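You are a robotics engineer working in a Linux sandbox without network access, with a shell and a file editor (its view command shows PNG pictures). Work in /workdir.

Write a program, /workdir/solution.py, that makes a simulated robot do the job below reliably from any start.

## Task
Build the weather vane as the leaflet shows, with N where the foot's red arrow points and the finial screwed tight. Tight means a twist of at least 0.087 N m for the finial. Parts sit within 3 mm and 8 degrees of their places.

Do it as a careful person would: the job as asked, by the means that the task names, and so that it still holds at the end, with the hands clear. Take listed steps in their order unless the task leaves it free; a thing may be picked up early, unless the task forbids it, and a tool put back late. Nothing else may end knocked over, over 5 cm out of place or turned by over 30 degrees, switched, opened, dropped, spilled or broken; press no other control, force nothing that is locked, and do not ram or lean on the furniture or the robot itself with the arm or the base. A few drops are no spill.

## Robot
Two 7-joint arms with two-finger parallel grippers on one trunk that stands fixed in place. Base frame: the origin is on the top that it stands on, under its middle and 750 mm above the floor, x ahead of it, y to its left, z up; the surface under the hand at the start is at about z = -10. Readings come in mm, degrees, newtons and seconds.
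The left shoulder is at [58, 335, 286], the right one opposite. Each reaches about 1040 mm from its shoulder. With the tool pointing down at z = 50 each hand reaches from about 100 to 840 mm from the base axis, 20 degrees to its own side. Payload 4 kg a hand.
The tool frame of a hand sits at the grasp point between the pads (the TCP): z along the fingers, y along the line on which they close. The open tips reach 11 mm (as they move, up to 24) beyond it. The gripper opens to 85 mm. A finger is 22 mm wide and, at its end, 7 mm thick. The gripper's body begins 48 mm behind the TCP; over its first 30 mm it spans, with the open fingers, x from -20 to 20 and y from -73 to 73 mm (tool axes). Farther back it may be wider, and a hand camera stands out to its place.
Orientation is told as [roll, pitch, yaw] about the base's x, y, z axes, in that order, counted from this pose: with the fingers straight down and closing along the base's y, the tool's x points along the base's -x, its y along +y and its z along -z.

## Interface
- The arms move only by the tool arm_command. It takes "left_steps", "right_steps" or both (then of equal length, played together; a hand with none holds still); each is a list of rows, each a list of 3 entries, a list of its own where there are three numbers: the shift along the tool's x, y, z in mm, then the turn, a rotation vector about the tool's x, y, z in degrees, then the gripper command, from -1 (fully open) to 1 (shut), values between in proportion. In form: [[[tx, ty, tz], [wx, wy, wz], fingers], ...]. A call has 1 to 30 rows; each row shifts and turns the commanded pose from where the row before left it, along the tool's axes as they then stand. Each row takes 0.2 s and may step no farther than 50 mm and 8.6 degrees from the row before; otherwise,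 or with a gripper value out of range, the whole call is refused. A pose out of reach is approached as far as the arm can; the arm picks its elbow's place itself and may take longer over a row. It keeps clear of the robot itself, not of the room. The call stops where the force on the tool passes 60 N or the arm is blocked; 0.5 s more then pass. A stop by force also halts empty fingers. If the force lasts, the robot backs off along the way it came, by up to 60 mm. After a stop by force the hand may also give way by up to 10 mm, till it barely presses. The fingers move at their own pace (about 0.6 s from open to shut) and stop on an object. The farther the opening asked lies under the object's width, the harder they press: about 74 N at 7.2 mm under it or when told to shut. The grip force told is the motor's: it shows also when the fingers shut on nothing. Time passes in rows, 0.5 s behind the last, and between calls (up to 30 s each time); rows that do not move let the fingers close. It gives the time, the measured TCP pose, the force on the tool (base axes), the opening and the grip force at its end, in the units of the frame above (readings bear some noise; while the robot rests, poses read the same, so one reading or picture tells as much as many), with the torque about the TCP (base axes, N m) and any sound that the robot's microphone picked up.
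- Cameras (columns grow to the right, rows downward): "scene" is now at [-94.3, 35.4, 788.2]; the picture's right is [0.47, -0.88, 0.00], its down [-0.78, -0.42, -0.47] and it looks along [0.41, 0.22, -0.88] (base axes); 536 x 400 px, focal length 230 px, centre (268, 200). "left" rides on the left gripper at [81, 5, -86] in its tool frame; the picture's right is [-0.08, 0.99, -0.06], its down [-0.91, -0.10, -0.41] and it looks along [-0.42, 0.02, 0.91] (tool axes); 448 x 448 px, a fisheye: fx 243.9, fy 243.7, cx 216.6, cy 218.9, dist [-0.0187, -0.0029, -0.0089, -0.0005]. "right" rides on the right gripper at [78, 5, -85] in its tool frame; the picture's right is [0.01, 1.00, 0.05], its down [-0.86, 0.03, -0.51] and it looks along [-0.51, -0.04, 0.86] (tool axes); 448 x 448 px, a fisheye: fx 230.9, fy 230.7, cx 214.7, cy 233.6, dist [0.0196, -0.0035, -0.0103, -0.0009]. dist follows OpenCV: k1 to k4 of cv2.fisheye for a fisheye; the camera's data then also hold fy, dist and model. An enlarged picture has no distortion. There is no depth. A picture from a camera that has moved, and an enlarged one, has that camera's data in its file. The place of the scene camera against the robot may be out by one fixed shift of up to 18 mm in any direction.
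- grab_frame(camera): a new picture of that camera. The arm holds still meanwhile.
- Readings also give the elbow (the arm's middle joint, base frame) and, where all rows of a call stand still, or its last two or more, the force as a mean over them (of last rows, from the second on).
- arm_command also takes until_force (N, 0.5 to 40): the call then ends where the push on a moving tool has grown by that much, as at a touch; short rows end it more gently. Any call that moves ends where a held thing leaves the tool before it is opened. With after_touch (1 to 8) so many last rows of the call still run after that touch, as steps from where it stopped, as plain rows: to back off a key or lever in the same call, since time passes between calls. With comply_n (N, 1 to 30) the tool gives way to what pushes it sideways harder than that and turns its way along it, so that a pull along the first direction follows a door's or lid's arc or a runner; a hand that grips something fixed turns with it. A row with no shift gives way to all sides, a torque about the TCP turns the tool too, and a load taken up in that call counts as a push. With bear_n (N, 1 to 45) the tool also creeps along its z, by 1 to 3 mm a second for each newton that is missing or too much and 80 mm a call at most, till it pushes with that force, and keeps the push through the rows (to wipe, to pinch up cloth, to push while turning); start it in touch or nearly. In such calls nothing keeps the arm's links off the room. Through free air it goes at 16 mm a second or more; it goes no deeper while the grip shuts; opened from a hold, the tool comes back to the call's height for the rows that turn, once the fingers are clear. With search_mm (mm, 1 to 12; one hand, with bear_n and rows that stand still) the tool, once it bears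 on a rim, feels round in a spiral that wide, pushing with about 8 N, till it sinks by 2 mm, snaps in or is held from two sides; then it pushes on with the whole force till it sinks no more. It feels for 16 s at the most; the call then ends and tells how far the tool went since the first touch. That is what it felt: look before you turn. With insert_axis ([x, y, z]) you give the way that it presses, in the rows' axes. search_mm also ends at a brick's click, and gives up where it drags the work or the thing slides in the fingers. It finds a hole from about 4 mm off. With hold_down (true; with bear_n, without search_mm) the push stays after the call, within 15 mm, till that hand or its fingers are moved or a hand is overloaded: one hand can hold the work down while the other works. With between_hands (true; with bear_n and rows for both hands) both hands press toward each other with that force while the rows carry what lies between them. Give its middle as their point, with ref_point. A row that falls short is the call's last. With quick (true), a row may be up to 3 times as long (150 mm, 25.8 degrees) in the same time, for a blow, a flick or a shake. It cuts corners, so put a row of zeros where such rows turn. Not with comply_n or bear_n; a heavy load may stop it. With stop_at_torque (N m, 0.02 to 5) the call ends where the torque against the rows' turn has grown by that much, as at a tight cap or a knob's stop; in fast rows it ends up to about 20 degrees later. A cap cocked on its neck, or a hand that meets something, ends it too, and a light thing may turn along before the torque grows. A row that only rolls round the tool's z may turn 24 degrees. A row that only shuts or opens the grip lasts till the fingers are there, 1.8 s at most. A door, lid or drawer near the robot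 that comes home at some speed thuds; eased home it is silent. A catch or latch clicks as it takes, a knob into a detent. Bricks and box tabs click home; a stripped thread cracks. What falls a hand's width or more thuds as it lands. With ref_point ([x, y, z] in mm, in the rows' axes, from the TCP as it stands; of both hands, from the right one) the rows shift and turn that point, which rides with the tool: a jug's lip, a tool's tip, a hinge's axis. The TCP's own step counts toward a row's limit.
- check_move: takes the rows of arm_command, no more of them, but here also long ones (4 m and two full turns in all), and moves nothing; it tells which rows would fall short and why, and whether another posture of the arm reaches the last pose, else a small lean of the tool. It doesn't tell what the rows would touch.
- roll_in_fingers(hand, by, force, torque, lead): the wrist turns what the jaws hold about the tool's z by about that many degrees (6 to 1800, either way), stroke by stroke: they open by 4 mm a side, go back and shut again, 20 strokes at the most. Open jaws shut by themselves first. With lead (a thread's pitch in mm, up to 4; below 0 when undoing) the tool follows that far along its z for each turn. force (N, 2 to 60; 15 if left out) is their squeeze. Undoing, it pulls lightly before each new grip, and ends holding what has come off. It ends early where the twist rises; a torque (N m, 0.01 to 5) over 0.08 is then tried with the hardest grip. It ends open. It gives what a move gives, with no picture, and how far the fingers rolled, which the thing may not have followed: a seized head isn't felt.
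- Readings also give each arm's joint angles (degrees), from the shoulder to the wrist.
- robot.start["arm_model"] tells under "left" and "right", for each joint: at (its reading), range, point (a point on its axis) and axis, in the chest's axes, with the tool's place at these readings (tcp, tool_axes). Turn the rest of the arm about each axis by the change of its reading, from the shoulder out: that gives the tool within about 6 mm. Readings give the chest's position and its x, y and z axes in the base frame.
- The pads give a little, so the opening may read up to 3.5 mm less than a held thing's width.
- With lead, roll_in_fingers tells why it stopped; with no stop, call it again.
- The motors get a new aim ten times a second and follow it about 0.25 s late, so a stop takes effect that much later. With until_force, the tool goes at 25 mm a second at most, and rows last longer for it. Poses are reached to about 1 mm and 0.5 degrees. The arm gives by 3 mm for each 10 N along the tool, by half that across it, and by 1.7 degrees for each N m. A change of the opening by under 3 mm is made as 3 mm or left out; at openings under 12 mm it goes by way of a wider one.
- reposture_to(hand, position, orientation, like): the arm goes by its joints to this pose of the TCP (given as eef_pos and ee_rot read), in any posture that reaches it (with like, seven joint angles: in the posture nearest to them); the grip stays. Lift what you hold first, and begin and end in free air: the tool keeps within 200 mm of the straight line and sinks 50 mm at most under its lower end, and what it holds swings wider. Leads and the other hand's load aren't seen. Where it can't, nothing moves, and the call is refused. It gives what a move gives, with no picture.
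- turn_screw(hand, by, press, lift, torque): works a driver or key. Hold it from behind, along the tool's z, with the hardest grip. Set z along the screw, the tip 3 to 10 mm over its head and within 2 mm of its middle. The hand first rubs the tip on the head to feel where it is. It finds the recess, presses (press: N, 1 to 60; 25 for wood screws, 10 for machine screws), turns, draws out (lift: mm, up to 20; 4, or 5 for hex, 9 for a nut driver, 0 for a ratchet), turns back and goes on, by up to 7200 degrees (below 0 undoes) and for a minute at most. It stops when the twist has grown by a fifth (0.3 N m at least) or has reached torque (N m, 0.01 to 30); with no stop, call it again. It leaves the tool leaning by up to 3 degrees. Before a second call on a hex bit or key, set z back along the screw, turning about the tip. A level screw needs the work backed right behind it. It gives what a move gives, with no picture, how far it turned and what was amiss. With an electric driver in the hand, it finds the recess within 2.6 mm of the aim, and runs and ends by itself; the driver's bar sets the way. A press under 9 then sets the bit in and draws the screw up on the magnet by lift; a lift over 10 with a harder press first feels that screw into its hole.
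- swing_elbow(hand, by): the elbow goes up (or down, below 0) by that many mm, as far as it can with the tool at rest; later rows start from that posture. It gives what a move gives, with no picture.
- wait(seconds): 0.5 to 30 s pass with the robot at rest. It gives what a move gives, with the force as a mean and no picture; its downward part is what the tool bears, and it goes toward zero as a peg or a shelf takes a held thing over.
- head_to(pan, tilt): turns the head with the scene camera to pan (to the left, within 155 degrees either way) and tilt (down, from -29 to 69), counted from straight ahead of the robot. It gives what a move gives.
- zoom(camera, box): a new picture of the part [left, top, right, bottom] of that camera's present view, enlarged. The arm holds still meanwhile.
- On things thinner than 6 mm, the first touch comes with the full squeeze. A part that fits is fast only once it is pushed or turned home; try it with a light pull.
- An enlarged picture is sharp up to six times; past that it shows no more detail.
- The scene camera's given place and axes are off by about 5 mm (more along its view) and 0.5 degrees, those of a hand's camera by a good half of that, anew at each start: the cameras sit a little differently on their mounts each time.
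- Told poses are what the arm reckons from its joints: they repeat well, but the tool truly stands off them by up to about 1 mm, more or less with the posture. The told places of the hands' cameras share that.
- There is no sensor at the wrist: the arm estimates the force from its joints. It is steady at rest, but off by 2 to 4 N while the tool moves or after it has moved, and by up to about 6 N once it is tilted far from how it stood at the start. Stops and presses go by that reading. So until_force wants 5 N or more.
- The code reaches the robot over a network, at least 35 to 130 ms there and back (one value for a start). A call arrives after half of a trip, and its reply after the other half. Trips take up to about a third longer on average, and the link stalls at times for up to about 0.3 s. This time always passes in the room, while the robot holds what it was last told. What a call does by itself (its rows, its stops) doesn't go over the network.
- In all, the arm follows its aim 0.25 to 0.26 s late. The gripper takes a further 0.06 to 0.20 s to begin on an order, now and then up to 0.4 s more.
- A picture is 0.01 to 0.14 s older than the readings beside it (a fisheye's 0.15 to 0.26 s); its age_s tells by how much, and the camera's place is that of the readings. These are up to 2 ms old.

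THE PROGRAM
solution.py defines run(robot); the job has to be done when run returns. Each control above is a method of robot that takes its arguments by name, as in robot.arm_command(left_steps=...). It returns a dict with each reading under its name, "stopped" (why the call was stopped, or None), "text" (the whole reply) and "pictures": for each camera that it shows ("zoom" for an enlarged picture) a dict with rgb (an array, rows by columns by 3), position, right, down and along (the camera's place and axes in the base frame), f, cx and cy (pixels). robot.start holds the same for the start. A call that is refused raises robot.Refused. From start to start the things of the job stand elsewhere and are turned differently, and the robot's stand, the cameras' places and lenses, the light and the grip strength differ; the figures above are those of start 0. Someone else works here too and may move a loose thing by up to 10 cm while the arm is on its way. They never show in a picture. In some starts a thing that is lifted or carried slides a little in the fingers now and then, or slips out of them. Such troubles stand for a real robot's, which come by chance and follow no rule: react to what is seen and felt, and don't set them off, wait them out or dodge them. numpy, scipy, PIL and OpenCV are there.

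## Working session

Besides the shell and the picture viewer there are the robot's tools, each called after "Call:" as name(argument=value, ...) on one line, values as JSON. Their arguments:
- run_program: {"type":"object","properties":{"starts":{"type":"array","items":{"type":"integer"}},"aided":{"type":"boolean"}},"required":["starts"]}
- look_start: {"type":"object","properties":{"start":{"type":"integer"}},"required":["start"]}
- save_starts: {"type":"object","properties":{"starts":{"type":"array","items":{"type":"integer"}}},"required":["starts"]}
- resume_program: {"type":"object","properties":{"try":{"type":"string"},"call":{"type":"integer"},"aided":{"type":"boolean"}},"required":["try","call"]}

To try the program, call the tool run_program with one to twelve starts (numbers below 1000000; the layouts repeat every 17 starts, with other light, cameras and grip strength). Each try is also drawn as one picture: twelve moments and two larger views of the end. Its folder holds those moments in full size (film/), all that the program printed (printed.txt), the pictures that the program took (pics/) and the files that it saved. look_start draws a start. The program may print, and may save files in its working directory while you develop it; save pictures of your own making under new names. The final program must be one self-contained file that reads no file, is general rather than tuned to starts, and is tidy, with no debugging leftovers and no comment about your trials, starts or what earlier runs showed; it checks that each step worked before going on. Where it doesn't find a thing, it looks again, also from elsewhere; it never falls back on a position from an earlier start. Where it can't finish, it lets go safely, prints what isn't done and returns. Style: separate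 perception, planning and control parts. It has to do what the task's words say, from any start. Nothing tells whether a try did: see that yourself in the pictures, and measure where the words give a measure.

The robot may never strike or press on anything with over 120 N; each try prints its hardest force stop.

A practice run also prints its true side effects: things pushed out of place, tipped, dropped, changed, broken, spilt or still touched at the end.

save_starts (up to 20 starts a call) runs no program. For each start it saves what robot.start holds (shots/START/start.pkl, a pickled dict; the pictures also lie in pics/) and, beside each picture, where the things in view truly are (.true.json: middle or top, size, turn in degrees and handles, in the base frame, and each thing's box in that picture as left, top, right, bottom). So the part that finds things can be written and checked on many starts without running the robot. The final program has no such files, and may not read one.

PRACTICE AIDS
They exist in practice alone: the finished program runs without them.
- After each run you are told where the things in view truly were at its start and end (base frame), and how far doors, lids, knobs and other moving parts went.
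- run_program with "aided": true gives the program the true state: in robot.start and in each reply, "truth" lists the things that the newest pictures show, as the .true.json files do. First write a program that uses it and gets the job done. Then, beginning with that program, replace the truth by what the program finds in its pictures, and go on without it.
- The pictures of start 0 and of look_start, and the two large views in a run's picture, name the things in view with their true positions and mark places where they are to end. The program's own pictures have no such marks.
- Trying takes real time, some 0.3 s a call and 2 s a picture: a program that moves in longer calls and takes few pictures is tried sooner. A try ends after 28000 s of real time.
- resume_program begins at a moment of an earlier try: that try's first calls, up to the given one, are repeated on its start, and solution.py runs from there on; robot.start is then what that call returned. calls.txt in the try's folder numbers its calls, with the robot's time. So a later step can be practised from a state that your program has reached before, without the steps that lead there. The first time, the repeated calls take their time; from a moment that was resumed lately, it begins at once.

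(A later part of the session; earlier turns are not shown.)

```bash
cd /workdir && cat src/d3_grasp.py src/f1_lookout.py
```

```text
# Where a part can be pinched: the point between the pads, the line on which they close, the width there,
# how far that point lies within the pads' edges, and how much less it is liked.
Pinch = namedtuple("Pinch", "point axis width inset cost")
PINCHES = {
    "rain cone": [Pinch((0, 0, 6.5), Y, 52, 3.4, 0)],
    "short sleeve": [Pinch((0, 0, 13), Y, 26, 7, 0), Pinch((0, 0, 11), Z, 22, 0, 4)],
    "compass cross": [Pinch((0, 0, 19.5), Y, 26, 5.5, 0), Pinch((55, 0, 6.5), Y, 11.8, 3.6, 2)],
    "copper ball": [Pinch((0, 0, 15), Y, 36, 8, 0), Pinch((0, 0, 15), Z, 30, 0, 4)],
    "long sleeve": [Pinch((0, 0, 30), Y, 18, 9, 0), Pinch((0, 0, 28), Y, 18, 6, 0.5),
                    Pinch((0, 0, 6), Y, 18, 4, 4), Pinch((0, 0, 20), Z, 40, 0, 4)],
    "bearing ring": [Pinch((0, 0, 6.5), Y, 28, 3.6, 0), Pinch((0, 0, 5), Z, 10, 0, 4)],
    "fish vane": [Pinch((0, 0, 15), Y, 22, 8, 0), Pinch((30, 0, 13), Z, 7, 4, 2),
                  Pinch((55, 0, 13), Y, 8, 4, 4), Pinch((55, 0, 13), Z, 7, 4, 4)],
    "finial": [Pinch((0, 0, 8.5), Y, 28, 5, 0), Pinch((0, 0, 11), Y, 28, 2.4, 0.5)],
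    **dict.fromkeys(LETTERS, [Pinch((0, 0, 41), Y, 8, 11, 0), Pinch((0, 0, 14), X, 32, 4, 2),
                              Pinch((0, 0, 14), X, 32, 1.5, 2.7), Pinch((0, 0, 8), Y, 19.8, 0, 4),
                              Pinch((9, 0, 28), Z, 56, 0, 7)]),
}
PLAY = 16.0        # the jaws open this much wider than the part
HOVER = 80.0       # a hand halts this far from a part on the table
HEADROOM = 25.0    # and holds a part this far over what it goes on
REGRASP_COST = 7.0

# The tool's pose in the part's axes, the width and cost of the pinch, and the least room that the fingers want.
Grasp = namedtuple("Grasp", "tool width cost room", defaults=[1.2])
# A hand at a part. It comes from the posture, which holds the tool off by the vector `way`.
Stance = namedtuple("Stance", "cost hand grasp pose way posture")
Move = namedtuple("Move", "cost name take put mounts")


def part_spheres(shape, pose):
    """Spheres (x, y, z, radius) that cover a part."""
    points = np.concatenate([piece * share + piece.mean(0) * (1 - share) for piece in shape.pieces for share in (1, 0.6, 0.2)])
    cells = np.unique(np.round(points / 20), axis=0, return_inverse=True)[1].ravel()
    groups = [points[cells == cell] for cell in range(cells.max() + 1)]
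    centres = np.array([(group.min(0) + group.max(0)) / 2 for group in groups])
    return np.column_stack([placed(pose, centres), [length(g - c).max() for g, c in zip(groups, centres)]])


def list_grasps(scene, name):
    """Each pinch, with the hand tilted all round and the pads on it by their middle or by a corner."""
    grasps = []
    for point, axis, width, inset, cost in PINCHES[name]:
        width *= scene.scale
        frame = shift(np.multiply(point, scene.scale)) @ turn(np.cross(Y, axis), 90)
        options = list(itertools.product(range(-180, 180, 9), (0, 180), sorted({0, 11 - inset, inset - 11})))
        tools = np.array([frame @ turn(Z, flip) @ turn(Y, tilt) @ TOOL_DOWN @ shift((across, 0, inset - tip_reach(width)))
                          for tilt, flip, across in options])
        spheres = hand_spheres(round(width + 8))
        free = clearance(placed(tools, spheres[:, :3]), spheres[:, 3], scene.solids_of(name, np.eye(4))) > 1
        grasps += [Grasp(tool, width, cost + abs(across) / 20) for tool, (_, flip, across), ok in zip(tools, options, free)
                   if ok and not (flip and name in ROUND)]
    return grasps


def mounting_rise(scene, name):
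    """How far above its place a part is free of what it goes on."""
    carrier, place = STEPS[name]
    return ((SPINDLE_TOP if carrier == "foot" else TENON_TOP) - place[2, 3]) * scene.scale


def rise_left(scene, name, pose):
    """How far a part that is caught on its carrier has to rise to be free; None if it isn't there."""
    offset = (pose - scene.goal(name))[:3, 3] if STEPS[name][0] in ["foot"] + scene.mounted else np.full(3, np.inf)
    return max(mounting_rise(scene, name) - offset[2], HOVER - HEADROOM) if length(offset[:2]) < 5 else None


def crowding(scene, name, tools, spheres, solids, least):
    """What it costs to have a hand at each of these poses, for want of room; infinite where it has less than the least."""
    centres, radii = placed(tools, spheres[:, :3]), spheres[:, 3]
    height, fingers, vane = centres[..., 2] - radii - scene.table, radii < 7, scene.vane(name)
    close = np.minimum(height[:, fingers].min(1), clearance(centres[:, fingers], radii[fingers], vane))
    wide = np.minimum.reduce([height[:, ~fingers].min(1), clearance(centres[:, ~fingers], radii[~fingers], vane),
                              clearance(centres, radii, solids)])
    cost = np.maximum(16 - wide, 0) ** 2 / 50 + np.maximum(7 - wide, 0) ** 2 / 4
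    return np.where((close > least) & (wide > 2 * least), cost, np.inf)


def ways_out(tools, rise):
    """How tools can leave with a part, as (cost, ways): straight up; from the table also backward, or nearly level."""
    upward, backward = np.tile(Z, (len(tools), 1)), -tools[:, :3, 2]
    if rise:
        return [(0, (rise + HEADROOM) * upward)]
    return [(0, HOVER * upward), (1, HOVER * unit(backward + 0.2 * Z)),
            (5, HOVER * unit(unit(backward * (X + Y)) + 0.15 * Z))]


def plan_stances(scene, hand, name, pose, grasps, rise=None, near=None):
    """For each grasp, the hand's best stance at a part: on the table, or on its carrier if its rise is given.

    `near` is the posture from or to which the part is carried.
    """
    near, stiffness = (hand.posture, 1) if near is None else (near, 3)
    poses = pose @ symmetries(name)
    owners = np.repeat(np.arange(len(grasps)), len(poses))
    tools = np.concatenate([poses @ grasp.tool for grasp in grasps])
    widths = np.array([grasp.width for grasp in grasps])[owners]
    gaze = np.degrees(np.arccos(tools[:, 2, :3] @ unit(hand.camera.mount[:3, 3] - 20 * Z)))
    costs = np.array([grasp.cost for grasp in grasps])[owners] + ((180 - lean(tools)) / 70) ** 2 + np.maximum(gaze - 45, 0) / 20
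    costs[(np.abs(tools[:, 2, 1]) > 0.2) | (tools[:, 2, 2] > 0.05)] = np.inf
    if name == "finial" and rise:
        costs[(lean(tools) < 175) | (length((tools - pose)[:, :2, 3]) > 2.5)] = np.inf
    others = obstacles(scene, hand, name, "foot", *scene.mounted) + hand.arm.column
    all_solids = obstacles(scene, hand, name)
    load = part_spheres(scene.shapes[name], pose)
    best = [Stance(np.inf, hand, grasp, None, None, None) for grasp in grasps]
    for extra, ways in ways_out(tools, rise):
        total = np.where(costs + extra < np.array([s.cost for s in best])[owners], costs + extra, np.inf)
        for share, width in itertools.product((0, 1, 0.15, 0.35, 0.65), set(widths)):
            left = np.flatnonzero(np.isfinite(total) & (widths == width))
            for gap in (width + PLAY, width + 2)[:1 + (share == 0)]:
                squeeze = crowding(scene, name, shift(share * ways[left]) @ tools[left], hand_spheres(round(gap)), others,
                                   grasps[0].room)
                total[left] = np.maximum(total[left], costs[left] + extra + squeeze)
            for solids in (others, [] if rise else scene.vane(name)[1:]):
                room = clearance(load[:, :3] + share * ways[left, None], load[:, 3], solids)
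                total[left[room < min(3, clearance(load[None, :, :3], load[:, 3], solids)[0] - 1)]] = np.inf
        left = np.flatnonzero(np.isfinite(total))
        postures, effort = hand.arm.reach(tools[left], all_solids, near, ways[left], stiffness)
        for index, cost, posture in zip(left, total[left] + effort, postures):
            if cost < best[owners[index]].cost:
                best[owners[index]] = Stance(cost, hand, grasps[owners[index]], poses[index % len(poses)], ways[index], posture)
    return best


def staging_poses(scene, hands, name):
    """Poses on free spots of the table in which a part can be put down to be taken anew."""
    spots = table_grid(scene.poses["foot"][:3, 3], 700, 20).reshape(-1, 3)
    spots = spots[scene.on_table(spots, scene.shapes[name].radius + 90)]
    tall = scene.fixtures() + scene.vane(name) + [solid for hand in hands for solid in hand.arm.column]
    room = np.min([distance(spots + 15 * Z, solid) for solid in scene.solids(name)], 0) - scene.shapes[name].radius
    air = np.min([distance(spots + 90 * Z, solid) for solid in tall], 0)
    worth = np.where(room > 20, np.minimum(room, 100) + np.minimum(air, 200) / 2, -np.inf)
    worth -= length(spots - scene.poses["foot"][:3, 3]) / 10 + np.maximum(100 - spots[:, 0], 0)
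    strain = [np.maximum(np.abs(length((spots - hand.arm.shoulder)[:, :2]) - 500) - 100, 0) / 3 for hand in hands]
    chosen = {np.argmax(worth - each) for each in strain + [sum(strain)]}
    rotations = list(turn(Z, np.arange(0, 360 / len(symmetries(name)), 45)))
    before = scene.poses.get(name, scene.last_seen.get(name))
    if lean(before) > 45:
        rest = max(resting_turns(name), key=lambda each: (each @ symmetries(name))[:, 2].dot(before[2]).max())
        rotations += list(turn(Z, np.arange(0, 360, 60)) @ rest)
    return [scene.resting(name, rotation, spots[index]) for index in chosen for rotation in rotations]


def plan_move(scene, hands, name, aside=False):
    """The next move of a part, from the table or the hand that holds it, toward its place or just aside; or None."""
    def stances(pose, rise=None, hands=hands, grasps=list_grasps(scene, name), near=None):
        return [stance for hand in hands for stance in plan_stances(scene, hand, name, pose, grasps, rise, near)]

    def cheapest(takes, puts, onward):
        take, put = min(zip(takes, puts), key=lambda pair: pair[0].cost + pair[1].cost)
        return Move(take.cost + put.cost + onward, name, take, put, onward == 0)

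    holder = next((hand for hand in hands if hand.load == name), None)
    held = dict(hands=[holder], grasps=[Grasp(inverse(holder.hold), holder.width, 0, 0)], near=holder.posture) if holder else {}
    start = None if holder else (scene.poses[name], rise_left(scene, name, scene.poses[name]))
    takes = [Stance(0, holder, None, None, None, None)] if holder else stances(*start)
    if aside:
        moves = [cheapest(takes, stances(stage, **held), REGRASP_COST) for stage in staging_poses(scene, hands, name)]
    else:
        goal = scene.goal(name), mounting_rise(scene, name)
        moves = [cheapest(takes, stances(*goal, **held), 0)]
        if moves[0].cost > min(take.cost for take in takes) + REGRASP_COST + 3:
            stages, mountings = staging_poses(scene, hands, name), stances(*goal)
            options = [stances(stage) for stage in stages]
            last_moves = [cheapest(option, mountings, REGRASP_COST).cost for option in options]
            for stage, option, last in zip(stages, options, last_moves):
                onward = min(last, *(cheapest(option, *later).cost + REGRASP_COST for later in zip(options, last_moves)))
                moves.append(cheapest(takes, stances(stage, **held) if holder else option, onward))
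    move = min(moves, key=lambda each: each.cost)
    if np.isinf(move.cost):
        return None
    return move if holder else move._replace(
        take=stances(*start, [move.take.hand], [move.take.grasp], move.put.posture)[0])


def taking_cost(scene, hands, name):
    return min(stance.cost for hand in hands
               for stance in plan_stances(scene, hand, name, scene.poses[name], list_grasps(scene, name)))


def parts_to_be_covered(scene, hands, name):
    """The loose parts that this one, at its place, would touch or make hard to take."""
    later = copy(scene)
    later.poses, later.mounted = {**scene.poses, name: scene.goal(name)}, scene.mounted + [name]
    spheres = part_spheres(scene.shapes[name], scene.goal(name))
    for part in later.loose_parts(later.middle(name), scene.shapes[name].radius + 110):
        room = clearance(spheres[None, :, :3], spheres[:, 3], scene.solids_of(part, scene.poses[part]))[0]
        if room < 2 or name not in ROUND and taking_cost(later, hands, part) > taking_cost(scene, hands, part) + 3:
            yield part


def parts_in_the_way(scene, hands, name):
    """The loose parts that keep this one from being taken or mounted."""
    neighbours = scene.loose_parts(scene.middle(name), scene.shapes[name].radius + 80)
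    neighbours += scene.loose_parts(scene.goal(name)[:3, 3], 160)
    cleared = copy(scene)
    cleared.poses = dict(scene.poses)
    for part in neighbours:
        if part != name and cleared.poses.pop(part, None) is not None and plan_move(cleared, hands, name):
            yield part


def plan_step(scene, hands, name):
    """The next move for a step of the leaflet, or None. Other parts are moved aside first if need be."""
    load = next((hand.load for hand in hands if hand.load), None)
    if load:
        return plan_move(scene, hands, load, aside=load != name) or plan_move(scene, hands, load, aside=True)
    if name not in scene.poses:
        return None
    parts = itertools.chain(parts_to_be_covered(scene, hands, name), [name], parts_in_the_way(scene, hands, name))
    return next(filter(None, (plan_move(scene, hands, part, aside=part != name) for part in parts)), None)


# =============================================================================
# The job
# =============================================================================

# Views that tell the kit's size apart from the cameras' places: bearing, slant, range and angle aside.
FOOT_VIEWS = ((0, 15, 400, 0), (60, 55, 230, 0), (60, 40, 350, 28), (0, 65, 230, 0), (0, 35, 300, -28),
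              (-60, 55, 230, 0), (-60, 40, 350, -28), (-90, 20, 330, 28), (90, 10, 520, 0))


class Lookout:
    """Moves the cameras about and keeps the scene up to date."""

    def __init__(self, link, hands, scene):
        self.link, self.hands, self.scene = link, hands, scene
        self.head = Camera(link, "scene")
        self.chance = np.random.default_rng(0)   # varies the views from one search to the next

    def lead(self, hand, posture):
        """Takes a hand along a clear way to a posture, which is shunned from then on if that fails."""
        hand.arm.shunned.append(posture)
        way = plan_way(self.scene, hand, posture)
        if way is None:
            raise Setback(f"the {hand.side} arm has no clear way")
        for stop in way:
            hand.travel(hand.posture, stop)
        hand.arm.shunned.pop()

    def park(self, hand):
        if np.abs(hand.posture - hand.arm.rest).max() > 15:
            self.lead(hand, hand.arm.rest)

    def go(self, hand, posture):
        """Takes a hand to a posture, with the other arm out of the way."""
        self.park(hand.other)
        self.lead(hand, posture)

    def view(self, hands, target, bearings, slants, ranges, *but, aside=0):
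        """Brings one of the hands' cameras to bear on the target. Returns that hand, or None."""
        options = [(cost + np.abs(hand.other.posture - hand.other.arm.rest).max() / 200, hand, posture) for hand in hands
                   for cost, posture in plan_views(self.scene, hand, target, bearings, slants, ranges, *but, aside=aside)]
        for _, hand, posture in sorted(options, key=lambda option: option[0])[:3]:
            with suppress(Setback):
                self.go(hand, posture)
                hand.settle()
                return hand
        return None

    def get_bearings(self):
        """Finds the leaflet and the foot, and measures the table, the kit's size and the cameras on the foot."""
        scene = self.scene
        for hand in sorted(self.hands, key=lambda h: h.pose[1, 3] * h.arm.shoulder[1]):
            with suppress(Setback):
                self.lead(hand, np.append(hand.posture[0], REST[1:]))
        for pan, tilt in ((0, 52), (25, 50), (-25, 50), (10, 40), (-10, 62), (50, 50), (-50, 50)):
            self.link.call("head_to", pan=pan, tilt=tilt)
            overview = self.head.wide()
            scene.leaflet = locate_leaflet(overview, scene.table, overview.eye, doubt=45)
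            sightings = (find_foot(self.head.close_up([spot, spot + 100 * Z], 130), scene, spot)
                         for spot in red_spots(overview, scene))
            sighting = next(filter(None, sightings), None)
            if sighting and scene.leaflet is not None:
                break
        else:
            raise Setback("the foot and the leaflet are not both in sight")
        seeming_pose, seeming_scale = sighting
        scene.poses["foot"] = seeming_pose
        for hand in self.hands:
            hand.arm.rest = plan_rest(scene, hand)
        self.measure_foot()
        eye = scene.poses["foot"][:3, 3] + (overview.eye - seeming_pose[:3, 3]) * scene.scale / seeming_scale
        scene.leaflet = locate_leaflet(overview, scene.table, eye, doubt=10) or scene.leaflet

    def measure_foot(self):
        scene, views = self.scene, []
        for hand in self.hands:
            home = np.degrees(np.arctan2(*(hand.arm.shoulder - scene.poses["foot"][:3, 3])[1::-1]))
            for side, slant, span, aside in FOOT_VIEWS:
                target = scene.poses["foot"][:3, 3] + 90 * Z
                if not self.view([hand], target, home + side + np.arange(-30, 31, 15), slant + np.array([0, -10, 10]),
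                                 (span, span + 50, span + 110), "foot", aside=aside):
                    continue
                close = hand.camera.close_up(placed(scene.poses["foot"], scene.shapes["foot"].corners), 15 if views else 45)
                sighting = find_foot(close, scene, scene.poses["foot"][:3, 3])
                if sighting:
                    scene.poses["foot"] = sighting[0]
                    views.append((hand.side, close))
        if not views:
            raise Setback("the hands' cameras don't see the foot")
        foot, scale, corrections, supports = calibrate(views, scene.poses["foot"], 3.0)
        for hand in self.hands:
            if sum(good > LIKELY for (side, _), good in zip(views, supports) if side == hand.side) < 3:
                raise Setback(f"the {hand.side} camera can't be measured on the foot")
            hand.camera.correction = corrections[hand.side]
        scene.poses["foot"], scene.table = foot, foot[2, 3]
        scene.resize(scale)

    def search(self, names, looks):
        """Looks over the table till these parts are in the scene: where they were last, and where it has looked least."""
        scene = self.scene
        grid = table_grid(scene.poses["foot"][:3, 3], 810, 30)
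        traces = [scene.middle(name, scene.last_seen[name]) for name in names if name in scene.last_seen]
        promise = scene.on_table(grid) * (0.02 + sum(np.exp(-length((grid - trace)[..., :2]) / 130) for trace in traces))
        for solid in scene.fixtures() + [solid for hand in self.hands for solid in hand.arm.column]:
            promise[distance(grid + 20 * Z, solid) < 10] = 0
        for look in range(looks):
            if all(name in scene.poses for name in names):
                return
            target = grid.reshape(-1, 3)[(promise * cv2.GaussianBlur(promise, (0, 0), 5, borderType=cv2.BORDER_CONSTANT)).argmax()]
            hand = self.view(self.hands, target + 20 * Z, np.arange(0, 360, 30) + self.chance.uniform(0, 30),
                             self.chance.permutation([15, 30, 45]) if look > 2 else (15, 30, 45), (430, 350, 280))
            promise[length(grid - target) < 70] *= 0.3
            if hand:
                picture = hand.camera.wide()
                points = grid.reshape(-1, 3)
                seen = picture.shows(points) & (unit(picture.eye - points)[:, 2] > 0.6)
                seen[seen] = ~obstructed(picture.eye, points[seen], self.screens(hand), 15)
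                promise[seen.reshape(promise.shape)] *= 0.1
                self.take_stock(hand, picture, target, wanted=names)

    def screens(self, hand):
        """All known things that may stand before the table, seen from this hand."""
        return self.scene.solids() + hand.other.arm.solids(hand.other.posture) + hand.arm.solids(hand.posture)[:-1]

    def candidates(self, spot, size):
        """The parts up to this size that may be at a spot: those missing, and those that can have been moved there."""
        scene = self.scene
        names = [name for name in STEPS if name not in scene.poses] + scene.loose_parts(spot, 130)
        return [name for name in names if scene.shapes[name].radius < size and all(name != hand.load for hand in self.hands)]

    def take_stock(self, hand, picture, focus, reach=np.inf, wanted=()):
        """Enters what a wide picture newly shows within reach of the focus, till any wanted parts are all found."""
        scene, tried, doubtful = self.scene, [], []

        def is_done():
            return wanted and all(name in scene.poses for name in wanted)

        while len(tried) < 16 and not is_done():
            solids = self.screens(hand) + [solid for f in doubtful for solid in scene.solids_of(f.name, f.pose)]
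            spots = [(spot, radius) for spot, radius in unexplained_spots(picture, scene, solids)
                     if unit(picture.eye - spot)[2] > 0.55 and length(spot - focus) < reach + radius
                     and all(length(spot - old) > 15 for old in tried)]
            if not spots:
                break
            spot, radius = spots[0]
            tried.append(spot)
            close = hand.camera.close_up(spot, radius + 30)
            finding = identify(close, scene, spot, self.candidates(spot, 2 * radius + 25))
            if finding and is_beyond_doubt(close, finding) and finding.name not in scene.mounted:
                scene.enter(finding.name, finding.pose)
            elif finding and finding.support > 0.55:
                doubtful.append(finding)
        for finding in sorted(doubtful, key=merit, reverse=True):
            if not is_done() and not scene.accounts_for(finding.name, finding.pose):
                self.look_closer(finding, picture.eye)

    def look_closer(self, finding, eye):
        """Looks at a doubtful finding from other sides, and enters it if there is no doubt left or two looks agree."""
        scene = self.scene
        for _ in range(2):
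            middle, bearings, slants = scene.middle(finding.name, finding.pose), np.arange(0, 360, 20), (40, 30, 50)
            if finding.name in LETTERS and abs(finding.pose[2, 1]) < 0.5:
                bearings, slants = bearings[np.abs(turn(Z, bearings)[:, :3, 0] @ finding.pose[:3, 1]) > 0.8], (45, 38, 55)
            hand = self.view(self.hands, middle, other_bearings(bearings, eye - middle), slants, (260, 210, 330, 400))
            if hand is None:
                return
            names = self.candidates(middle, 130)
            close = hand.camera.close_up(middle, 25 + max((scene.shapes[name].radius for name in names), default=0))
            again = identify(close, scene, flattened(middle, close.eye, scene.table), names, 12)
            if again is None or again.support < LIKELY or again.name in scene.mounted:
                return
            agree = again.name == finding.name and length(scene.middle(again.name, again.pose) - middle) < 3
            if is_beyond_doubt(close, again) or agree and is_legible(close, again):
                return scene.enter(again.name, again.pose)
            finding, eye = again, close.eye

    def inspect(self, name):
        """Looks from the side for a part on its carrier. Enters where it is, and returns whether that is its place."""
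        scene, rise, goal = self.scene, mounting_rise(self.scene, name), self.scene.goal(name)
        corners, middle = placed(goal, scene.shapes[name].corners), scene.middle(name, goal)
        bearings = np.arange(0, 360, 15)
        if name in LETTERS:
            bearings = bearings[np.abs(turn(Z, bearings)[:, :3, 0] @ goal[:3, 1]) > 0.5]
        scene.poses[name] = goal
        for _ in range(4):
            hand = self.view(self.hands, middle, bearings, (60, 50, 70), (240, 300, 380), name, "foot", *scene.mounted)
            if hand is None:
                break
            findings = []
            for height in (3, rise):
                if not findings or findings[0].support < SURE:
                    picture = hand.camera.close_up([corners, corners + height * Z], 14)
                    findings.append(find_on_carrier(picture, scene, name, height))
            finding = max(findings, key=lambda each: each.support)
            is_there = is_home(name, finding.pose, goal)
            if finding.support > (LIKELY if is_there else PLAIN) and finding.match.share_shown > 0.5:
                scene.poses[name] = finding.pose
                return is_there
            bearings = other_bearings(bearings, picture.eye - middle)
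        scene.remove(name)
        return False
```

```bash
cd /workdir && cat src/e1_control.py src/d2_plan.py; cat dev/trace.py | head -80
```

```text
# =============================================================================
# Control
# =============================================================================

FULL_OPENING = 85.0


class Setback(Exception):
    """A step has not worked."""


class Link:
    """The robot's controls, with the newest readings kept."""

    def __init__(self, robot):
        self.robot, self.readings = robot, dict(robot.start)

    def call(self, control, **arguments):
        try:
            reply = getattr(self.robot, control)(**arguments)
        except self.robot.Refused as refusal:
            raise Setback(f"{control} was refused: {refusal}") from refusal
        self.readings.update(reply)
        return reply


class Camera:
    """The scene camera, or that of a hand."""

    def __init__(self, link, name, hand=None):
        self.link, self.name, self.hand = link, name, hand
        self.correction = np.eye(4)
        self.last = None
        self.wide()
        self.mount = inverse(hand.pose) @ self.last.told if hand else None

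    def develop(self, data):
        covers = [(hand_shape(round(min(self.hand.gap, FULL_OPENING))), self.hand.pose)] if self.hand else []
        return Picture(data, self.correction, covers)

    def wide(self):
        self.last = self.develop(self.link.call("grab_frame", camera=self.name)["pictures"][self.name])
        return self.last

    def close_up(self, points, margin):
        """An enlarged picture of the points and so many mm round them."""
        pose = (self.hand.pose @ self.mount if self.hand else self.last.told) @ self.correction
        local = placed(inverse(pose), np.reshape(points, (-1, 3)))
        pixels = self.last.project(local, self.last.pose)
        border = self.last.focal * margin / length(local)[:, None]
        size = self.last.size
        low, high = np.clip([(pixels - border).min(0), (pixels + border).max(0)], 0, size)
        half = size / 2 * np.clip(((high - low) / size).max(), 1 / 6, 0.5)
        middle = np.clip((low + high) / 2, half, size - half)
        frame = np.concatenate([middle - half, middle + half]).round(1).tolist()
        return self.develop(self.link.call("zoom", camera=self.name, box=frame)["pictures"]["zoom"])


class Hand:
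    """One arm with its gripper and camera.

    `load` names the part that it holds. `hold` is that part's pose in the tool, `width` its width there
    and `slide` how far it has slid down since it was taken.
    """

    def __init__(self, link, side):
        self.link, self.side, self.other = link, side, None
        chest = shift(link.readings["chest position"])
        chest[:3, :3] = np.transpose(link.readings["chest axes"])
        self.arm = Arm(link.readings["arm_model"][side], chest)
        self.aim, self.opening = self.pose, FULL_OPENING
        self.load = self.hold = self.width = self.slide = None
        self.camera = Camera(link, side, self)

    def reading(self, name):
        return np.array(self.link.readings[f"{self.side}_{name}"], float)

    @property
    def pose(self):
        pose = shift(self.reading("eef_pos"))
        pose[:3, :3] = Rotation.from_euler("xyz", self.reading("ee_rot"), degrees=True).as_matrix()
        return pose @ TOOL_DOWN

    @property
    def posture(self):
        return self.reading("joint angles")

    @property
    def gap(self):
        return float(self.reading("finger_gap"))

    @property
    def pinches(self):
        """Whether the jaws press on something between them."""
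        return self.reading("finger_force") > 1.5 and self.gap > 2

    def spheres(self, scene):
        """Spheres in the tool frame that cover the hand and its load."""
        own = hand_spheres(round(self.width if self.load else min(self.gap, FULL_OPENING)))
        return own if self.load is None else np.concatenate([own, part_spheres(scene.shapes[self.load], self.hold)])

    def reposture(self, posture):
        """Has the robot take the arm to a posture. Returns its reply, or None if it refuses."""
        tool = self.arm.chain(posture[None])[2][0]
        angles = Rotation.from_matrix((tool @ TOOL_DOWN)[:3, :3]).as_euler("xyz", degrees=True)
        with suppress(Setback):
            reply = self.link.call("reposture_to", hand=self.side, position=tool[:3, 3].tolist(),
                                   orientation=angles.tolist(), like=posture.tolist())
            self.aim = self.pose if reply["stopped"] else tool
            return reply
        return None

    def travel(self, start, end):
        """Goes by the joints from one posture to the next, in legs so short that the tool hardly swings out.

        Close by its own columns the robot moves by rows only. An arm that meets something goes back.
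        """
        halfway, span = (start + end) / 2, np.abs(end - start).max()
        first, middle, last = self.arm.chain(np.array([start, halfway, end]))[2]
        swing = (middle - (first + last) / 2)[:3, 3]
        reply = self.reposture(end) if span < 100 and length(swing) < 100 and swing[2] > -25 else None
        if reply is None and span > 12:
            self.travel(start, halfway)
            self.travel(halfway, end)
        elif reply["stopped"] if reply else self.feel(last, 5, 15):
            if not self.load or self.pinches:
                self.reposture(start)
            raise Setback(f"the {self.side} arm has been stopped on its way")
        elif np.abs(end - self.posture).max() > 35:
            _say("astray", start, end, self.posture, bool(reply))  #DBG
            raise Setback(f"the {self.side} arm has left its way")

    def play(self, steps, **options):
        """Plays these steps (shift and turn in the tool's axes) with the jaws at their opening."""
        fingers = float(np.clip(1 - 2 * self.opening / FULL_OPENING, -1, 1))
        rows = [[step[:3].tolist(), step[3:].tolist(), fingers] for step in steps]
        reply = self.link.call("arm_command", **{f"{self.side}_steps": rows}, **options)
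        if reply["stopped"] or options.keys() & {"bear_n", "comply_n"}:
            self.aim = self.pose
        return reply["stopped"]

    def glide(self, target, stride=20, **options):
        """Goes straight to the target. Returns whether it has been stopped short."""
        poses = between(self.aim, target, stride, 6)
        for first in range(0, len(poses), 30):
            way = np.array([self.aim] + poses[first:first + 30])
            self.aim = way[-1]
            if self.play(step_between(np.eye(4), inverse(way[:-1]) @ way[1:]), **options):
                return True
        return False

    def feel(self, target, stride, force):
        """Goes gently toward the target and eases off if it meets this force. Returns whether it has."""
        if self.glide(target, stride, until_force=force):
            return True
        is_held_back = length((self.pose - self.aim)[:3, 3]) > 4
        if is_held_back:
            self.glide(self.pose)
        return is_held_back

    def grip(self, opening):
        self.opening = opening
        self.play(np.zeros((1, 6)))

    def loosen(self):
        self.grip(self.width + PLAY - 4)

    def release(self):
        self.loosen()
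        self.load = None

    def press(self, force, **options):
        """Pushes straight down with this force. Returns why that has ended early, or None."""
        return self.play(np.zeros((8, 6)), bear_n=force, insert_axis=(-self.pose[2, :3]).tolist(), **options)

    def withdraw(self, target):
        """Goes gently back to the target. A load that is stuck is left where it is."""
        if self.feel(target, 5, 20):
            if self.load and self.pinches:
                self.loosen()
            self.feel(target, 5, 20)

    def wind(self, sense, force):
        """Rolls the tool about its z (sense 1 or -1) as far as the wrist goes, pushing with this force."""
        _, axes, tool = (a[0] for a in self.arm.chain(self.posture[None]))
        room = self.arm.limits[1, 6] - 12 - sense * (axes[6] @ tool[:3, 2]) * self.posture[6]
        self.play(np.tile([0, 0, 0, 0, 0, sense * room / 24], (24, 1)), bear_n=force)

    def screw(self, degrees, pitch, torque):
        """Turns what is between the jaws along its thread. Returns why that has ended early, or None."""
        reply = self.link.call("roll_in_fingers", hand=self.side, by=degrees, force=25, torque=torque, lead=pitch)
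        self.aim, self.opening = self.pose, self.gap
        return reply["stopped"]

    def settle(self, seconds=0.5):
        """Lets the arm come to rest, so that a picture and the readings agree."""
        self.link.call("wait", seconds=seconds)


LOOSE_HEIGHT = 65.0   # no loose part stands taller than this


def transit_floor(scene):
    """The height that a travelling hand keeps above: that of whatever may stand about unseen."""
    return scene.table + (290 if scene.leaflet is None or "foot" not in scene.poses else LOOSE_HEIGHT)


def obstacles(scene, hand, *but):
    """All that a hand must keep off once the other arm is at rest."""
    return scene.solids(*but) + hand.other.arm.solids(hand.other.arm.rest)


def plan_rest(scene, hand):
    """The posture in which an idle arm waits, turned off the wall if need be."""
    postures = REST + np.outer((0, 20, -20, 40, -40), np.eye(7)[0])
    return postures[hand.arm.room(postures, hand.spheres(scene), scene.fixtures(), scene.table).argmax()]


def plan_way(scene, hand, posture):
    """The postures by which a hand gets to a posture, or None. A load is kept as low and near as can be."""
    solids = scene.solids() + hand.other.arm.solids(hand.other.posture)
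    axes = scene.poses.get("foot", np.eye(4))
    ends = placed(inverse(axes), hand.arm.chain(np.array([hand.posture, posture]))[2][:, :3, 3])
    corridors = [box(axes, ends.min(0) - leeway, ends.max(0) + leeway) for leeway in (80, 180, 2000)[0 if hand.load else 2:]]
    ways = (hand.arm.route(hand.posture, posture, hand.spheres(scene), solids, transit_floor(scene), corridor)
            for corridor in corridors)
    return next((way for way in ways if way is not None), None)


def other_bearings(bearings, direction):
    """The bearings that differ from a direction."""
    return bearings[turn(Z, bearings)[:, :2, 0] @ unit(direction[:2]) < 0.9]


def plan_views(scene, hand, target, bearings, slants, ranges, *but, aside=0):
    """(cost, posture) from which the hand's camera sees the target, the best first.

    The camera stands at one of the bearings from the target, slanted from the vertical, and looks
    past it by the angle `aside`.
    """
    choices = np.array(list(itertools.product(bearings, slants, ranges, (0, 90, -90, 180))), float)
    bearing, slant, span, roll = choices.T
    eyes = shift(target) @ turn(Z, bearing) @ turn(Y, slant) @ shift(span[:, None] * Z) @ turn(Z, roll)
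    tools = eyes @ turn(X, aside) @ turn(Y, 15) @ TOOL_DOWN @ shift(-hand.camera.mount[:3, 3])
    solids, spheres = obstacles(scene, hand), hand.spheres(scene)
    postures, costs = hand.arm.reach(tools, solids, hand.posture)
    costs += np.abs(slant - slants[0]) / 20 + np.abs(span - ranges[0]) / 100
    good = np.flatnonzero(np.isfinite(costs))
    screens = [solid for name in scene.poses if name not in but for solid in scene.solids_of(name, scene.poses[name])]
    good = good[~obstructed(eyes[good, :3, 3], target, screens + scene.fixtures() + hand.arm.column + hand.other.arm.column, 12)]
    good = good[hand.arm.room(postures[good], spheres, solids, transit_floor(scene)) > 20] if len(good) else good
    return [(costs[i], postures[i]) for i in good[np.argsort(costs[good])][:4]]



# ---- development harness (not part of the final program)
import pickle as _pk, time as _tm, copy as _cp, traceback as _tb
np.set_printoptions(precision=1, suppress=True, linewidth=200)
_REC=[]; _N=[0]; _NP=[-1]; _LINK=[None]; _LOG=[]; _T0=_tm.time(); _TRUTH={}
def _say(*a): _LOG.append(f"[{_N[0]} t{_LINK[0].readings['time']:.0f} r{_tm.time()-_T0:.0f}] "+' '.join(f'{x:.2f}' if isinstance(x,(float,np.floating)) else ' '.join(str(x).replace('array','').split()) for x in a))
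_call=Link.call
def _c(self,control,**k):
    _LINK[0]=self; _N[0]+=1
    try: r=_call(self,control,**k)
    except Setback as e: _say('REFUSED',e); raise
    for n,p in (r.get('pictures') or {}).items(): _NP[0]+=1; p['file']=f'p{_NP[0]}'
    for t in r.get('truth') or []: _TRUTH[t['name']]=t
    if control in('arm_command','roll_in_fingers'):
        h=k.get('hand') or ('left' if 'left_steps' in k else 'right')
        _say('   ',control[:4],h[0],len(k.get(h+'_steps',[])),{a:b for a,b in k.items() if 'steps' not in a and a not in('hand','insert_axis','ref_point')},r[h+'_eef_pos'],'F',r[h+'_force'],'gap',r[h+'_finger_gap'],r[h+'_finger_force'],r['stopped'] or '',' | '.join(l for l in r['text'].split('\n') if not l.startswith(('time','left','right','chest','head','stopped','the left tool went','the right tool went'))))
    elif r.get('stopped'): _say('   STOP',control,k.get('position') and np.round(k['position']),'at',r[k['hand']+'_eef_pos'],r[k['hand']+'_joint angles'],r['stopped'])
    return r
Link.call=_c
_pi=Picture.__init__
def _p(self,data,correction=np.eye(4),covers=()):
    _pi(self,data,correction,covers); self.meta=({k:v for k,v in data.items() if k!='rgb'},correction,covers); self.file=data.get('file')
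Picture.__init__=_p
_si=Setback.__init__
def _s(self,*a): _si(self,*a); _say('SETBACK',*a)
Setback.__init__=_s
def _freeze(x):
    if isinstance(x,Picture): return {'PIC':_freeze(x.meta)}
    if isinstance(x,Shape): return {'SHAPE':(x.pieces,x.marks,x.shade)}
    if isinstance(x,Scene): return {'SCENE':{k:_cp.deepcopy(_freeze(v)) for k,v in x.__dict__.items() if k!='shapes'}}
    if isinstance(x,Hand): return {'HAND':dict(side=x.side,posture=x.posture,other=x.other.posture,gap=x.gap,load=x.load,hold=x.hold,width=x.width,shunned=list(x.arm.shunned),mount=x.camera.mount,pose=x.pose)}
    if hasattr(x,'_fields'): return {'NT':(type(x).__name__,[_freeze(v) for v in x])}
    if isinstance(x,(list,tuple)): return type(x)(_freeze(v) for v in x)
    return x
def _watch(name,show=None,keep=True,cls=None):
    f=getattr(cls,name,None) if cls else globals().get(name)
    if f is None: return
    def g(*a,**k):
        fa=(_freeze(a),{n:_freeze(v) for n,v in k.items()}) if keep and not _DEPTH[0] else None; t=_tm.time()
        _DEPTH[0]+=keep
        try: r=f(*a,**k)
        finally: _DEPTH[0]-=keep
        if not _DEPTH[0]:
            if fa: _REC.append((name,fa,_freeze(r),_N[0]))
            if show: _say(f'{name}#{len(_REC)-1} {_tm.time()-t:.1f}s',*show(r,*a,**k))
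        return r
    if cls: setattr(cls,name,g)
    else: globals()[name]=g
_DEPTH=[0]
_f=lambda r:(None,) if r is None else (r.name,r.pose[:3,3],'yaw',heading(r.pose),'lean',lean(r.pose),'sup',r.support,'shown',r.match.share_shown)
_watch('identify',lambda r,p,s,spot,*a,**k:(p.file,spot,*_f(r)))
_watch('unexplained_spots')
_watch('locate_leaflet',lambda r,*a,**k:(None,) if r is None else (placed(r.pose,np.array([[0,91*r.size,0]]))[0],heading(r.pose),398*r.size))
_watch('find_foot',lambda r,p,*a:(p.file,None) if r is None else (p.file,r[0][:3,3],heading(r[0]),r[1]))
_watch('calibrate',lambda r,*a:(r[0][:3,3],heading(r[0]),'%.4f'%r[1],{k:step_between(np.eye(4),v).round(2).tolist() for k,v in r[2].items()},np.round(r[3],2).tolist(),'offs',length(OFFS[0])))
exec(_EXTRA)
_run=run
def run(robot):
    try: _run(robot)
    except Exception: _say('CRASH',_tb.format_exc()); print('CRASH',_tb.format_exc()[-400:])
    finally:
        open('log.txt','w').write('\n'.join(_LOG)+'\n'); _pk.dump((_REC,{k:v for k,v in robot.start.items() if k!='pictures'}),open('rec.pkl','wb'))
        print('setbacks',sum('SETBACK' in l for l in _LOG),_LOG[-1][:24])
```

```bash
cd /workdir && dev/lg 031_start150 "===== W" | grep -vE "identify|no way th" | head -60
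```

```text
[268] plan_step#120 ===== W l2.2 t54 w8.2 at [ 252. -223. -8.] > l1.8 t54 w8.2 at [237. 369. 53.] True
[269]  l 1 [377.6 369.0 196.3] F [-0.2 -3.0 1.1] gap 24.00 0.10  
[274]  l 1 [262.3 -218.6 121.9] F [-0.8 -1.9 3.1] gap 24.00 0.10  
[275] find_again#121 p81 W d [ 0.9 -0.2 0. 0. 0. -0.3] sup 0.97 sh 1.00
[276]  l 11 u10 [263.6 -218.7 69.0] F [0.3 -2.8 2.8] gap 24.00 0.10  
[277] find_again#122 p82 W d [ 0.2 -0.1 -0. 0. 0. 0. ] sup 0.93 sh 1.00
[278]  l 6 u10 [263.5 -218.2 41.4] F [-1.1 -2.7 4.0] gap 24.00 0.00  
[279]  l 1 [263.5 -218.2 41.5] F [-0.9 -2.4 4.7] gap 8.40 34.20  
[281]  l 16 u20 [263.8 -218.4 120.8] F [-1.2 -2.0 0.8] gap 8.40 33.70  
[282] measure_hold#123 p83 W dw [-0.5 -0.6 -0. ] rt [-0. -0. -0.] sup 0.92 sh 0.32
[282] plan_step#124 ===== W held > l2.6 t54 w8.2 at [237. 369. 53.] True
[286]  l 1 [235.3 380.6 139.2] F [0.7 -2.8 0.6] gap 8.40 33.80  
[287] measure_hold#125 p84 W dw [-0.3 0.1 0. ] rt [ 0. -0.1 0. ] sup 0.92 sh 0.32
[287] refit#126 p84 compass cross d [-0.3 0.3 0. 0. 0. 0. ] sup 0.91 sh 0.41
[288]  l 1 [235.2 380.5 139.2] F [0.8 -2.9 0.7] gap 8.40 33.90  
[289]  l 11 u10 [235.0 381.8 100.8] F [0.0 -1.7 2.4] gap 8.40 34.00 TOUCH 
[289] left [-0.3 0.7 -2.2] rise 11.33
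[290]  l 1 [235.2 380.9 100.4] F [0.2 -1.8 0.6] gap 20.00 0.00  
[291]  l 8 u20 [234.9 380.7 138.5] F [0.5 -2.8 -0.2] gap 20.00 0.00  
[295] find_on_carrier#127 p85 W off [-0.8 1.5 -3.1 -1.3 0.7 0.4] sup 0.89 sh 1.00
[295] plan_step#128 ===== E r0.7 t18 w8.2 at [325. 212. -8.] > r0.4 t18 w8.2 at [252. 194. 53.] True
[296]  r 1 [249.4 -328.9 827.2] F [0.3 -2.4 -0.3] gap 24.40 0.10  
[304]  r 1 [323.5 208.2 126.6] F [0.6 -0.6 -0.8] gap 24.40 0.00  
[305] find_again#129 p86 E d [ 0.6 0.3 -0. 0. 0. 0.2] sup 0.98 sh 1.00
[306]  r 11 u10 [323.9 208.6 74.5] F [0.2 -3.0 -1.5] gap 24.40 0.10  
[307] find_again#130 p87 E d [-0.2 0.1 0. 0. 0. -0. ] sup 0.97 sh 1.00
[308]  r 6 u10 [324.1 209.2 47.3] F [1.5 0.1 -0.8] gap 24.40 0.10  
[309]  r 1 [324.1 209.2 47.5] F [1.5 0.2 -0.5] gap 8.40 34.00  
[311]  r 17 u20 [324.1 209.8 128.7] F [1.1 -2.6 -1.4] gap 8.40 33.30  
[312] measure_hold#131 p88 E dw [-0. -0.5 -0. ] rt [-0. -0. -0.] sup 0.85 sh 0.56
[312] plan_step#132 ===== E held > r0.7 t18 w8.2 at [252. 194. 53.] True
[314]  r 1 [251.6 190.8 144.5] F [1.3 -1.0 -2.4] gap 8.40 33.90  
[315] measure_hold#133 p89 E dw [-0. -1.2 0. ] rt [ 0. -1.1 0. ] sup 0.94 sh 0.54
[315] refit#134 p89 compass cross d [0.1 0. 0. 0. 0. 0. ] sup 0.43 sh 0.05
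[316]  r 1 [251.9 191.0 144.8] F [1.3 -0.6 -3.3] gap 8.40 33.80  
[317]  r 11 u10 [252.3 189.7 106.6] F [0.8 -1.1 1.3] gap 8.40 33.40 TOUCH 
[317] left [ 0.6 -0.8 -1.7] rise 11.33
[318]  r 1 [252.0 190.5 105.7] F [1.1 -0.7 0.1] gap 19.60 0.10  
[319]  r 8 u20 [252.0 190.8 144.4] F [2.4 -0.7 -1.3] gap 19.60 0.10  
[324] find_on_carrier#135 p90 E off [ 1.1 -0.5 0.9 0.1 -0. -0.1] sup 0.95 sh 1.00
[324] plan_step#136 ===== copper ball l2.7 t36 w37.1 at [ 6. 510. -8.] > l2.0 t36 w37.1 at [245. 281. 70.] True
[325]  l 1 [249.7 328.8 826.9] F [2.2 -0.6 1.0] gap 52.80 0.10  
[337]  l 1 [12.4 516.8 99.8] F [-1.0 -0.5 2.0] gap 52.80 0.00  
[338] find_again#137 p91 copper ball d [0.1 0.7 0. 0. 0. 0. ] sup 0.94 sh 1.00
[339]  l 11 u10 [12.3 515.9 47.0] F [-0.7 -0.9 2.0] gap 52.80 0.00  
[340] find_again#138 p92 copper ball d [-0. -0.1 0. 0. 0. 0. ] sup 0.95 sh 1.00
[341]  l 6 u10 [12.5 516.3 19.3] F [-0.5 -1.0 1.7] gap 52.80 0.00  
[342]  l 1 [12.5 516.3 19.5] F [-0.5 -0.9 1.9] gap 36.00 30.90  
[344]  l 16 u20 [12.2 516.6 98.7] F [-0.5 -2.6 -0.8] gap 36.00 30.90  
[345] measure_hold#139 p93 copper ball dw [ 0.2 -0.1 -0. ] rt [-0. -0. 0.] sup 0.98 sh 0.94
[345] plan_step#140 ===== copper ball held > l3.1 t36 w37.1 at [245. 281. 70.] True
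[348]  l 1 [245.7 272.4 244.6] F [0.2 0.4 1.5] gap 36.00 31.70  
[349] measure_hold#141 p94 copper ball dw [ 0.1 0.2 -0. ] rt [-0. 0. -0.] sup 0.97 sh 0.94
[349] refit#142 p94 foot d [ 0.4 -0.3 -0. 0. 0. 0. ] sup 0.56 sh 0.38
[350]  l 1 [245.7 272.5 244.5] F [0.1 0.3 1.5] gap 36.00 31.50  
[351]  l 30 u10 [245.1 272.2 126.5] F [0.9 -1.8 2.5] gap 36.00 30.90  
[352]  l 9 u10 [244.9 272.3 98.0] F [0.0 -0.5 3.4] gap 36.00 31.60 TOUCH 
[352] left [-0.6 -0.2 0.4] rise 121.80
[353]  l 1 [244.8 273.4 98.3] F [0.6 0.8 2.8] gap 49.20 0.10  
[354]  l 30 u20 [245.4 272.9 246.8] F [1.3 0.2 2.8] gap 49.20 0.10  
```

```bash
cd /workdir && ls runs/031_start150 runs/031_start150/film; dev/lg 031_start150 "===== copper ball held" | grep -vE "identify|no way th|find_again|measure_hold" | cut -c1-170 | tail -75
```

```text
runs/031_start150:
calls.txt
film
film.png
log.txt
pics
printed.txt
rec.pkl
solution.py

runs/031_start150/film:
00_0s.png
01_35s.png
02_88s.png
03_129s.png
04_183s.png
05_287s.png
06_401s.png
07_619s.png
08_726s.png
09_855s.png
10_1086s.png
11_1242s.png
[375]  l 1 [245.7 270.0 258.6] F [0.9 0.1 1.6] gap 18.00 30.50  
[376]  l 30 u10 [245.7 270.2 143.2] F [1.1 0.7 4.0] gap 18.00 30.60 TOUCH 
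[376] left [-0. -0.2 0.5] rise 90.91
[377]  l 1 [245.7 270.2 143.1] F [1.0 0.8 3.1] gap 30.40 0.00  
[378]  l 24 u20 [245.2 270.3 258.5] F [1.3 -0.2 1.8] gap 30.40 0.10  
[381] find_on_carrier#151 p100 long sleeve off [ 0.3 -0.5 -0.1 -0.1 0. -0. ] sup 0.94 sh 0.86
[381] plan_step#152 ===== bearing ring l7.4 t63 w28.8 at [147. 376. -8.]/ > l1.6 t63 w28.8 at [245. 281. 142.] True
[382]  l 1 [196.9 158.6 189.6] F [2.9 1.0 3.2] gap 45.20 0.10  
[388]  l 1 [187.2 445.0 61.4] F [-0.4 -3.2 1.8] gap 45.20 0.00  
[390]  l 11 u10 [165.9 409.9 30.6] F [-0.7 -3.1 1.4] gap 45.20 0.10  
[392]  l 6 u10 [154.6 390.7 14.4] F [-0.9 -3.4 1.7] gap 45.20 0.00  
[393]  l 1 [154.6 390.7 14.0] F [-1.4 -3.4 1.9] gap 28.80 31.20  
[395]  l 17 u20 [187.3 445.6 61.8] F [-0.2 -3.1 1.1] gap 28.80 31.20  
[396] plan_step#156 ===== bearing ring held > l2.2 t63 w28.8 at [245. 281. 142.] True
[398]  l 1 [254.2 293.6 239.2] F [-1.1 -2.7 0.3] gap 28.80 31.10  
[399] refit#158 p104 foot d [-0.1 0.1 -0. 0. 0. 0. ] sup 0.89 sh 0.07
[400]  l 1 [254.2 293.6 239.2] F [-1.2 -2.6 0.3] gap 28.80 31.60  
[401]  l 21 u10 [254.0 293.8 165.5] F [-0.3 -1.6 2.8] gap 28.40 31.50 TOUCH 
[401] left [-0.5 0.1 1. ] rise 49.73
[402]  l 1 [254.0 293.8 165.4] F [-0.6 -1.8 2.0] gap 40.40 0.00  
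[403]  l 15 u20 [254.2 292.8 239.0] F [-0.9 -2.4 2.2] gap 40.40 0.00  
[406] find_on_carrier#159 p105 bearing ring off [-1.1 0.3 0.6 0.1 0. -0. ] sup 0.92 sh 0.81
[406] plan_step#160 ===== fish vane r1.7 t0 w22.7 at [ 372. -213. -8.] > r0.6 t0 w22.7 at [245. 281. 152.] True
[407]  r 1 [250.1 -328.9 827.6] F [1.2 -0.5 -0.3] gap 38.80 0.00  
[413]  r 1 [372.0 -213.2 103.7] F [0.3 -1.2 -0.3] gap 38.80 0.10  
[415]  r 11 u10 [372.4 -212.0 51.5] F [-0.5 0.2 0.3] gap 38.80 0.10  
[417]  r 6 u10 [373.4 -211.3 23.7] F [2.7 -0.1 -1.1] gap 38.80 0.10  
[418]  r 1 [373.4 -211.3 23.8] F [2.8 -0.1 -0.9] gap 22.80 33.80  
[420]  r 16 u20 [373.4 -210.9 104.3] F [1.4 -1.0 0.3] gap 22.80 33.70  
[421] plan_step#164 ===== fish vane held > r1.5 t0 w22.7 at [245. 281. 152.] True
[424]  r 1 [244.7 282.0 248.3] F [-0.4 -1.3 -2.1] gap 22.80 33.70  
[425] refit#166 p109 foot d [ 0.3 0.1 -0. 0. 0. 0. ] sup 0.92 sh 0.56
[426]  r 1 [244.7 282.0 248.4] F [-0.4 -1.3 -2.1] gap 22.80 33.90  
[427]  r 18 u10 [244.5 282.5 186.0] F [0.3 0.2 -1.1] gap 22.80 34.10 TOUCH 
[427] left [-0.3 0.4 1.9] rise 39.43
[428]  r 1 [244.5 282.4 185.9] F [0.5 0.4 -1.6] gap 35.20 0.00  
[429]  r 13 u20 [244.7 281.9 248.0] F [-1.5 0.6 -1.6] gap 35.20 0.10  
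[433] find_on_carrier#167 p110 fish vane off [ 0. -0.2 0.6 -0.1 0. 0.4] sup 0.94 sh 0.93
[433] plan_step#168 ===== finial l5.3 t64 w28.8 at [217. 111. 10.] > l3.2 t-45 w28.8 at [325. -19. -8.] False
[434]  l 1 [249.6 328.8 827.3] F [3.1 -0.3 0.1] gap 44.40 0.10  
[440]  l 1 [220.8 80.5 95.5] F [2.2 -0.5 1.8] gap 44.40 0.10  
[442]  l 11 u10 [220.4 79.5 43.3] F [1.3 0.8 3.7] gap 44.40 0.10  
[444]  l 6 u10 [221.0 80.0 15.0] F [1.4 0.8 3.5] gap 44.40 0.10  
[445]  l 1 [221.1 79.9 15.1] F [1.6 0.7 3.8] gap 28.80 34.00  
[447]  l 16 u20 [220.8 79.2 95.6] F [3.2 -0.6 1.8] gap 28.80 33.90  
[448] plan_step#172 ===== finial held > l4.1 t-45 w28.8 at [325. -19. -8.] False
[454]  l 12 u10 [337.9 -11.2 42.3] F [0.2 -2.0 1.5] gap 28.80 33.60  
[455]  l 9 u7 [338.1 -11.3 18.5] F [-0.4 -1.1 5.3] gap 28.80 33.90  
[456]  l 1 [337.9 -11.4 16.4] F [0.0 -1.9 2.0] gap 40.80 0.10  
[457]  l 16 u20 [338.2 -11.0 96.4] F [-0.2 -1.8 1.6] gap 40.80 0.10  
[457] plan_step#174 ===== finial r1.1 t0 w28.8 at [325. -19. -8.] > r0.4 t0 w28.8 at [245. 281. 181.] True
[458]  r 1 [249.7 -328.5 826.8] F [1.1 -0.4 -1.3] gap 45.20 0.00  
[463]  r 1 [324.8 -18.5 99.3] F [-0.1 -0.9 0.1] gap 45.20 0.10  
[465]  r 11 u10 [325.1 -19.6 47.8] F [0.7 -1.1 1.5] gap 45.20 0.00  
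[467]  r 6 u10 [325.6 -20.1 19.4] F [-0.5 -2.0 0.3] gap 45.20 0.10  
[468]  r 1 [325.5 -20.1 19.5] F [-0.4 -2.0 0.6] gap 28.80 34.00  
[470]  r 16 u20 [325.3 -20.4 99.5] F [1.6 -1.9 -0.9] gap 28.80 33.80  
[471] plan_step#178 ===== finial held > r1.1 t-0 w28.8 at [245. 281. 181.] True
[474]  r 1 [244.2 280.9 244.2] F [-0.3 -1.7 -1.4] gap 28.80 34.20  
[475] refit#180 p118 foot d [ 0.1 0.2 -0. 0. 0. 0. ] sup 0.84 sh 0.21
[476]  r 1 [244.2 281.3 243.6] F [-0.7 -0.5 -1.2] gap 28.80 33.80  
[477]  r 11 u10 [244.2 282.1 220.1] F [-1.8 1.6 -0.7] gap 28.80 33.40 TOUCH 
[477] left [-0.5 0.6 11.3] rise 10.60
[478]  r 24 {'bear_n': 7} [245.0 281.9 217.1] F [-1.0 1.4 5.7] gap 28.40 31.60  
[479]  r 24 {'bear_n': 7} [244.4 282.0 215.9] F [-0.6 -0.1 7.8] gap 28.40 31.80  
[480]  r 8 u8 [244.4 282.0 215.9] F [0.8 3.2 -2.5] gap 28.40 31.40  
[481]  r 1 [244.4 282.0 215.9] F [0.0 0.9 8.1] gap 28.40 31.10  
[482]  r 1 u10 [244.4 282.0 215.9] F [0.0 0.8 8.1] gap 28.40 31.40  
[483]  roll r 0 {'by': 1800 'force': 25 'torque': 0.12 'lead': 1.5} [244.5 281.2 213.1] F [-0.7 -1.7 -1.2] gap 43.20 0.10  fingers rolled: 740.0 | strokes: 5
[484]  roll r 0 {'by': 1800 'force': 25 'torque': 0.12 'lead': 1.5} [244.5 281.4 210.2] F [0.0 -1.5 -1.3] gap 42.40 0.10  fingers rolled: 710.0 | strokes: 5
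[485]  roll r 0 {'by': 1800 'force': 25 'torque': 0.12 'lead': 1.5} [244.3 280.8 208.4] F [-0.2 -2.0 1.5] gap 41.20 0.10  fingers rolled: 720.0 | strokes: 5
[486]  roll r 0 {'by': 1800 'force': 25 'torque': 0.12 'lead': 1.5} [244.5 281.0 208.6] F [0.0 -2.1 -0.7] gap 41.20 0.20 the twist at the wrist rose to the torque asked f
[487]  r 1 [244.5 281.0 208.6] F [0.0 -2.1 -0.7] gap 41.20 0.10  
[488]  r 8 u20 [244.3 281.0 244.8] F [0.6 -2.0 0.7] gap 41.20 0.00  
[493] find_on_carrier#181 p119 finial off [ 0.2 0.1 1.6 -0.2 -0.3 -0. ] sup 0.97 sh 1.00
```

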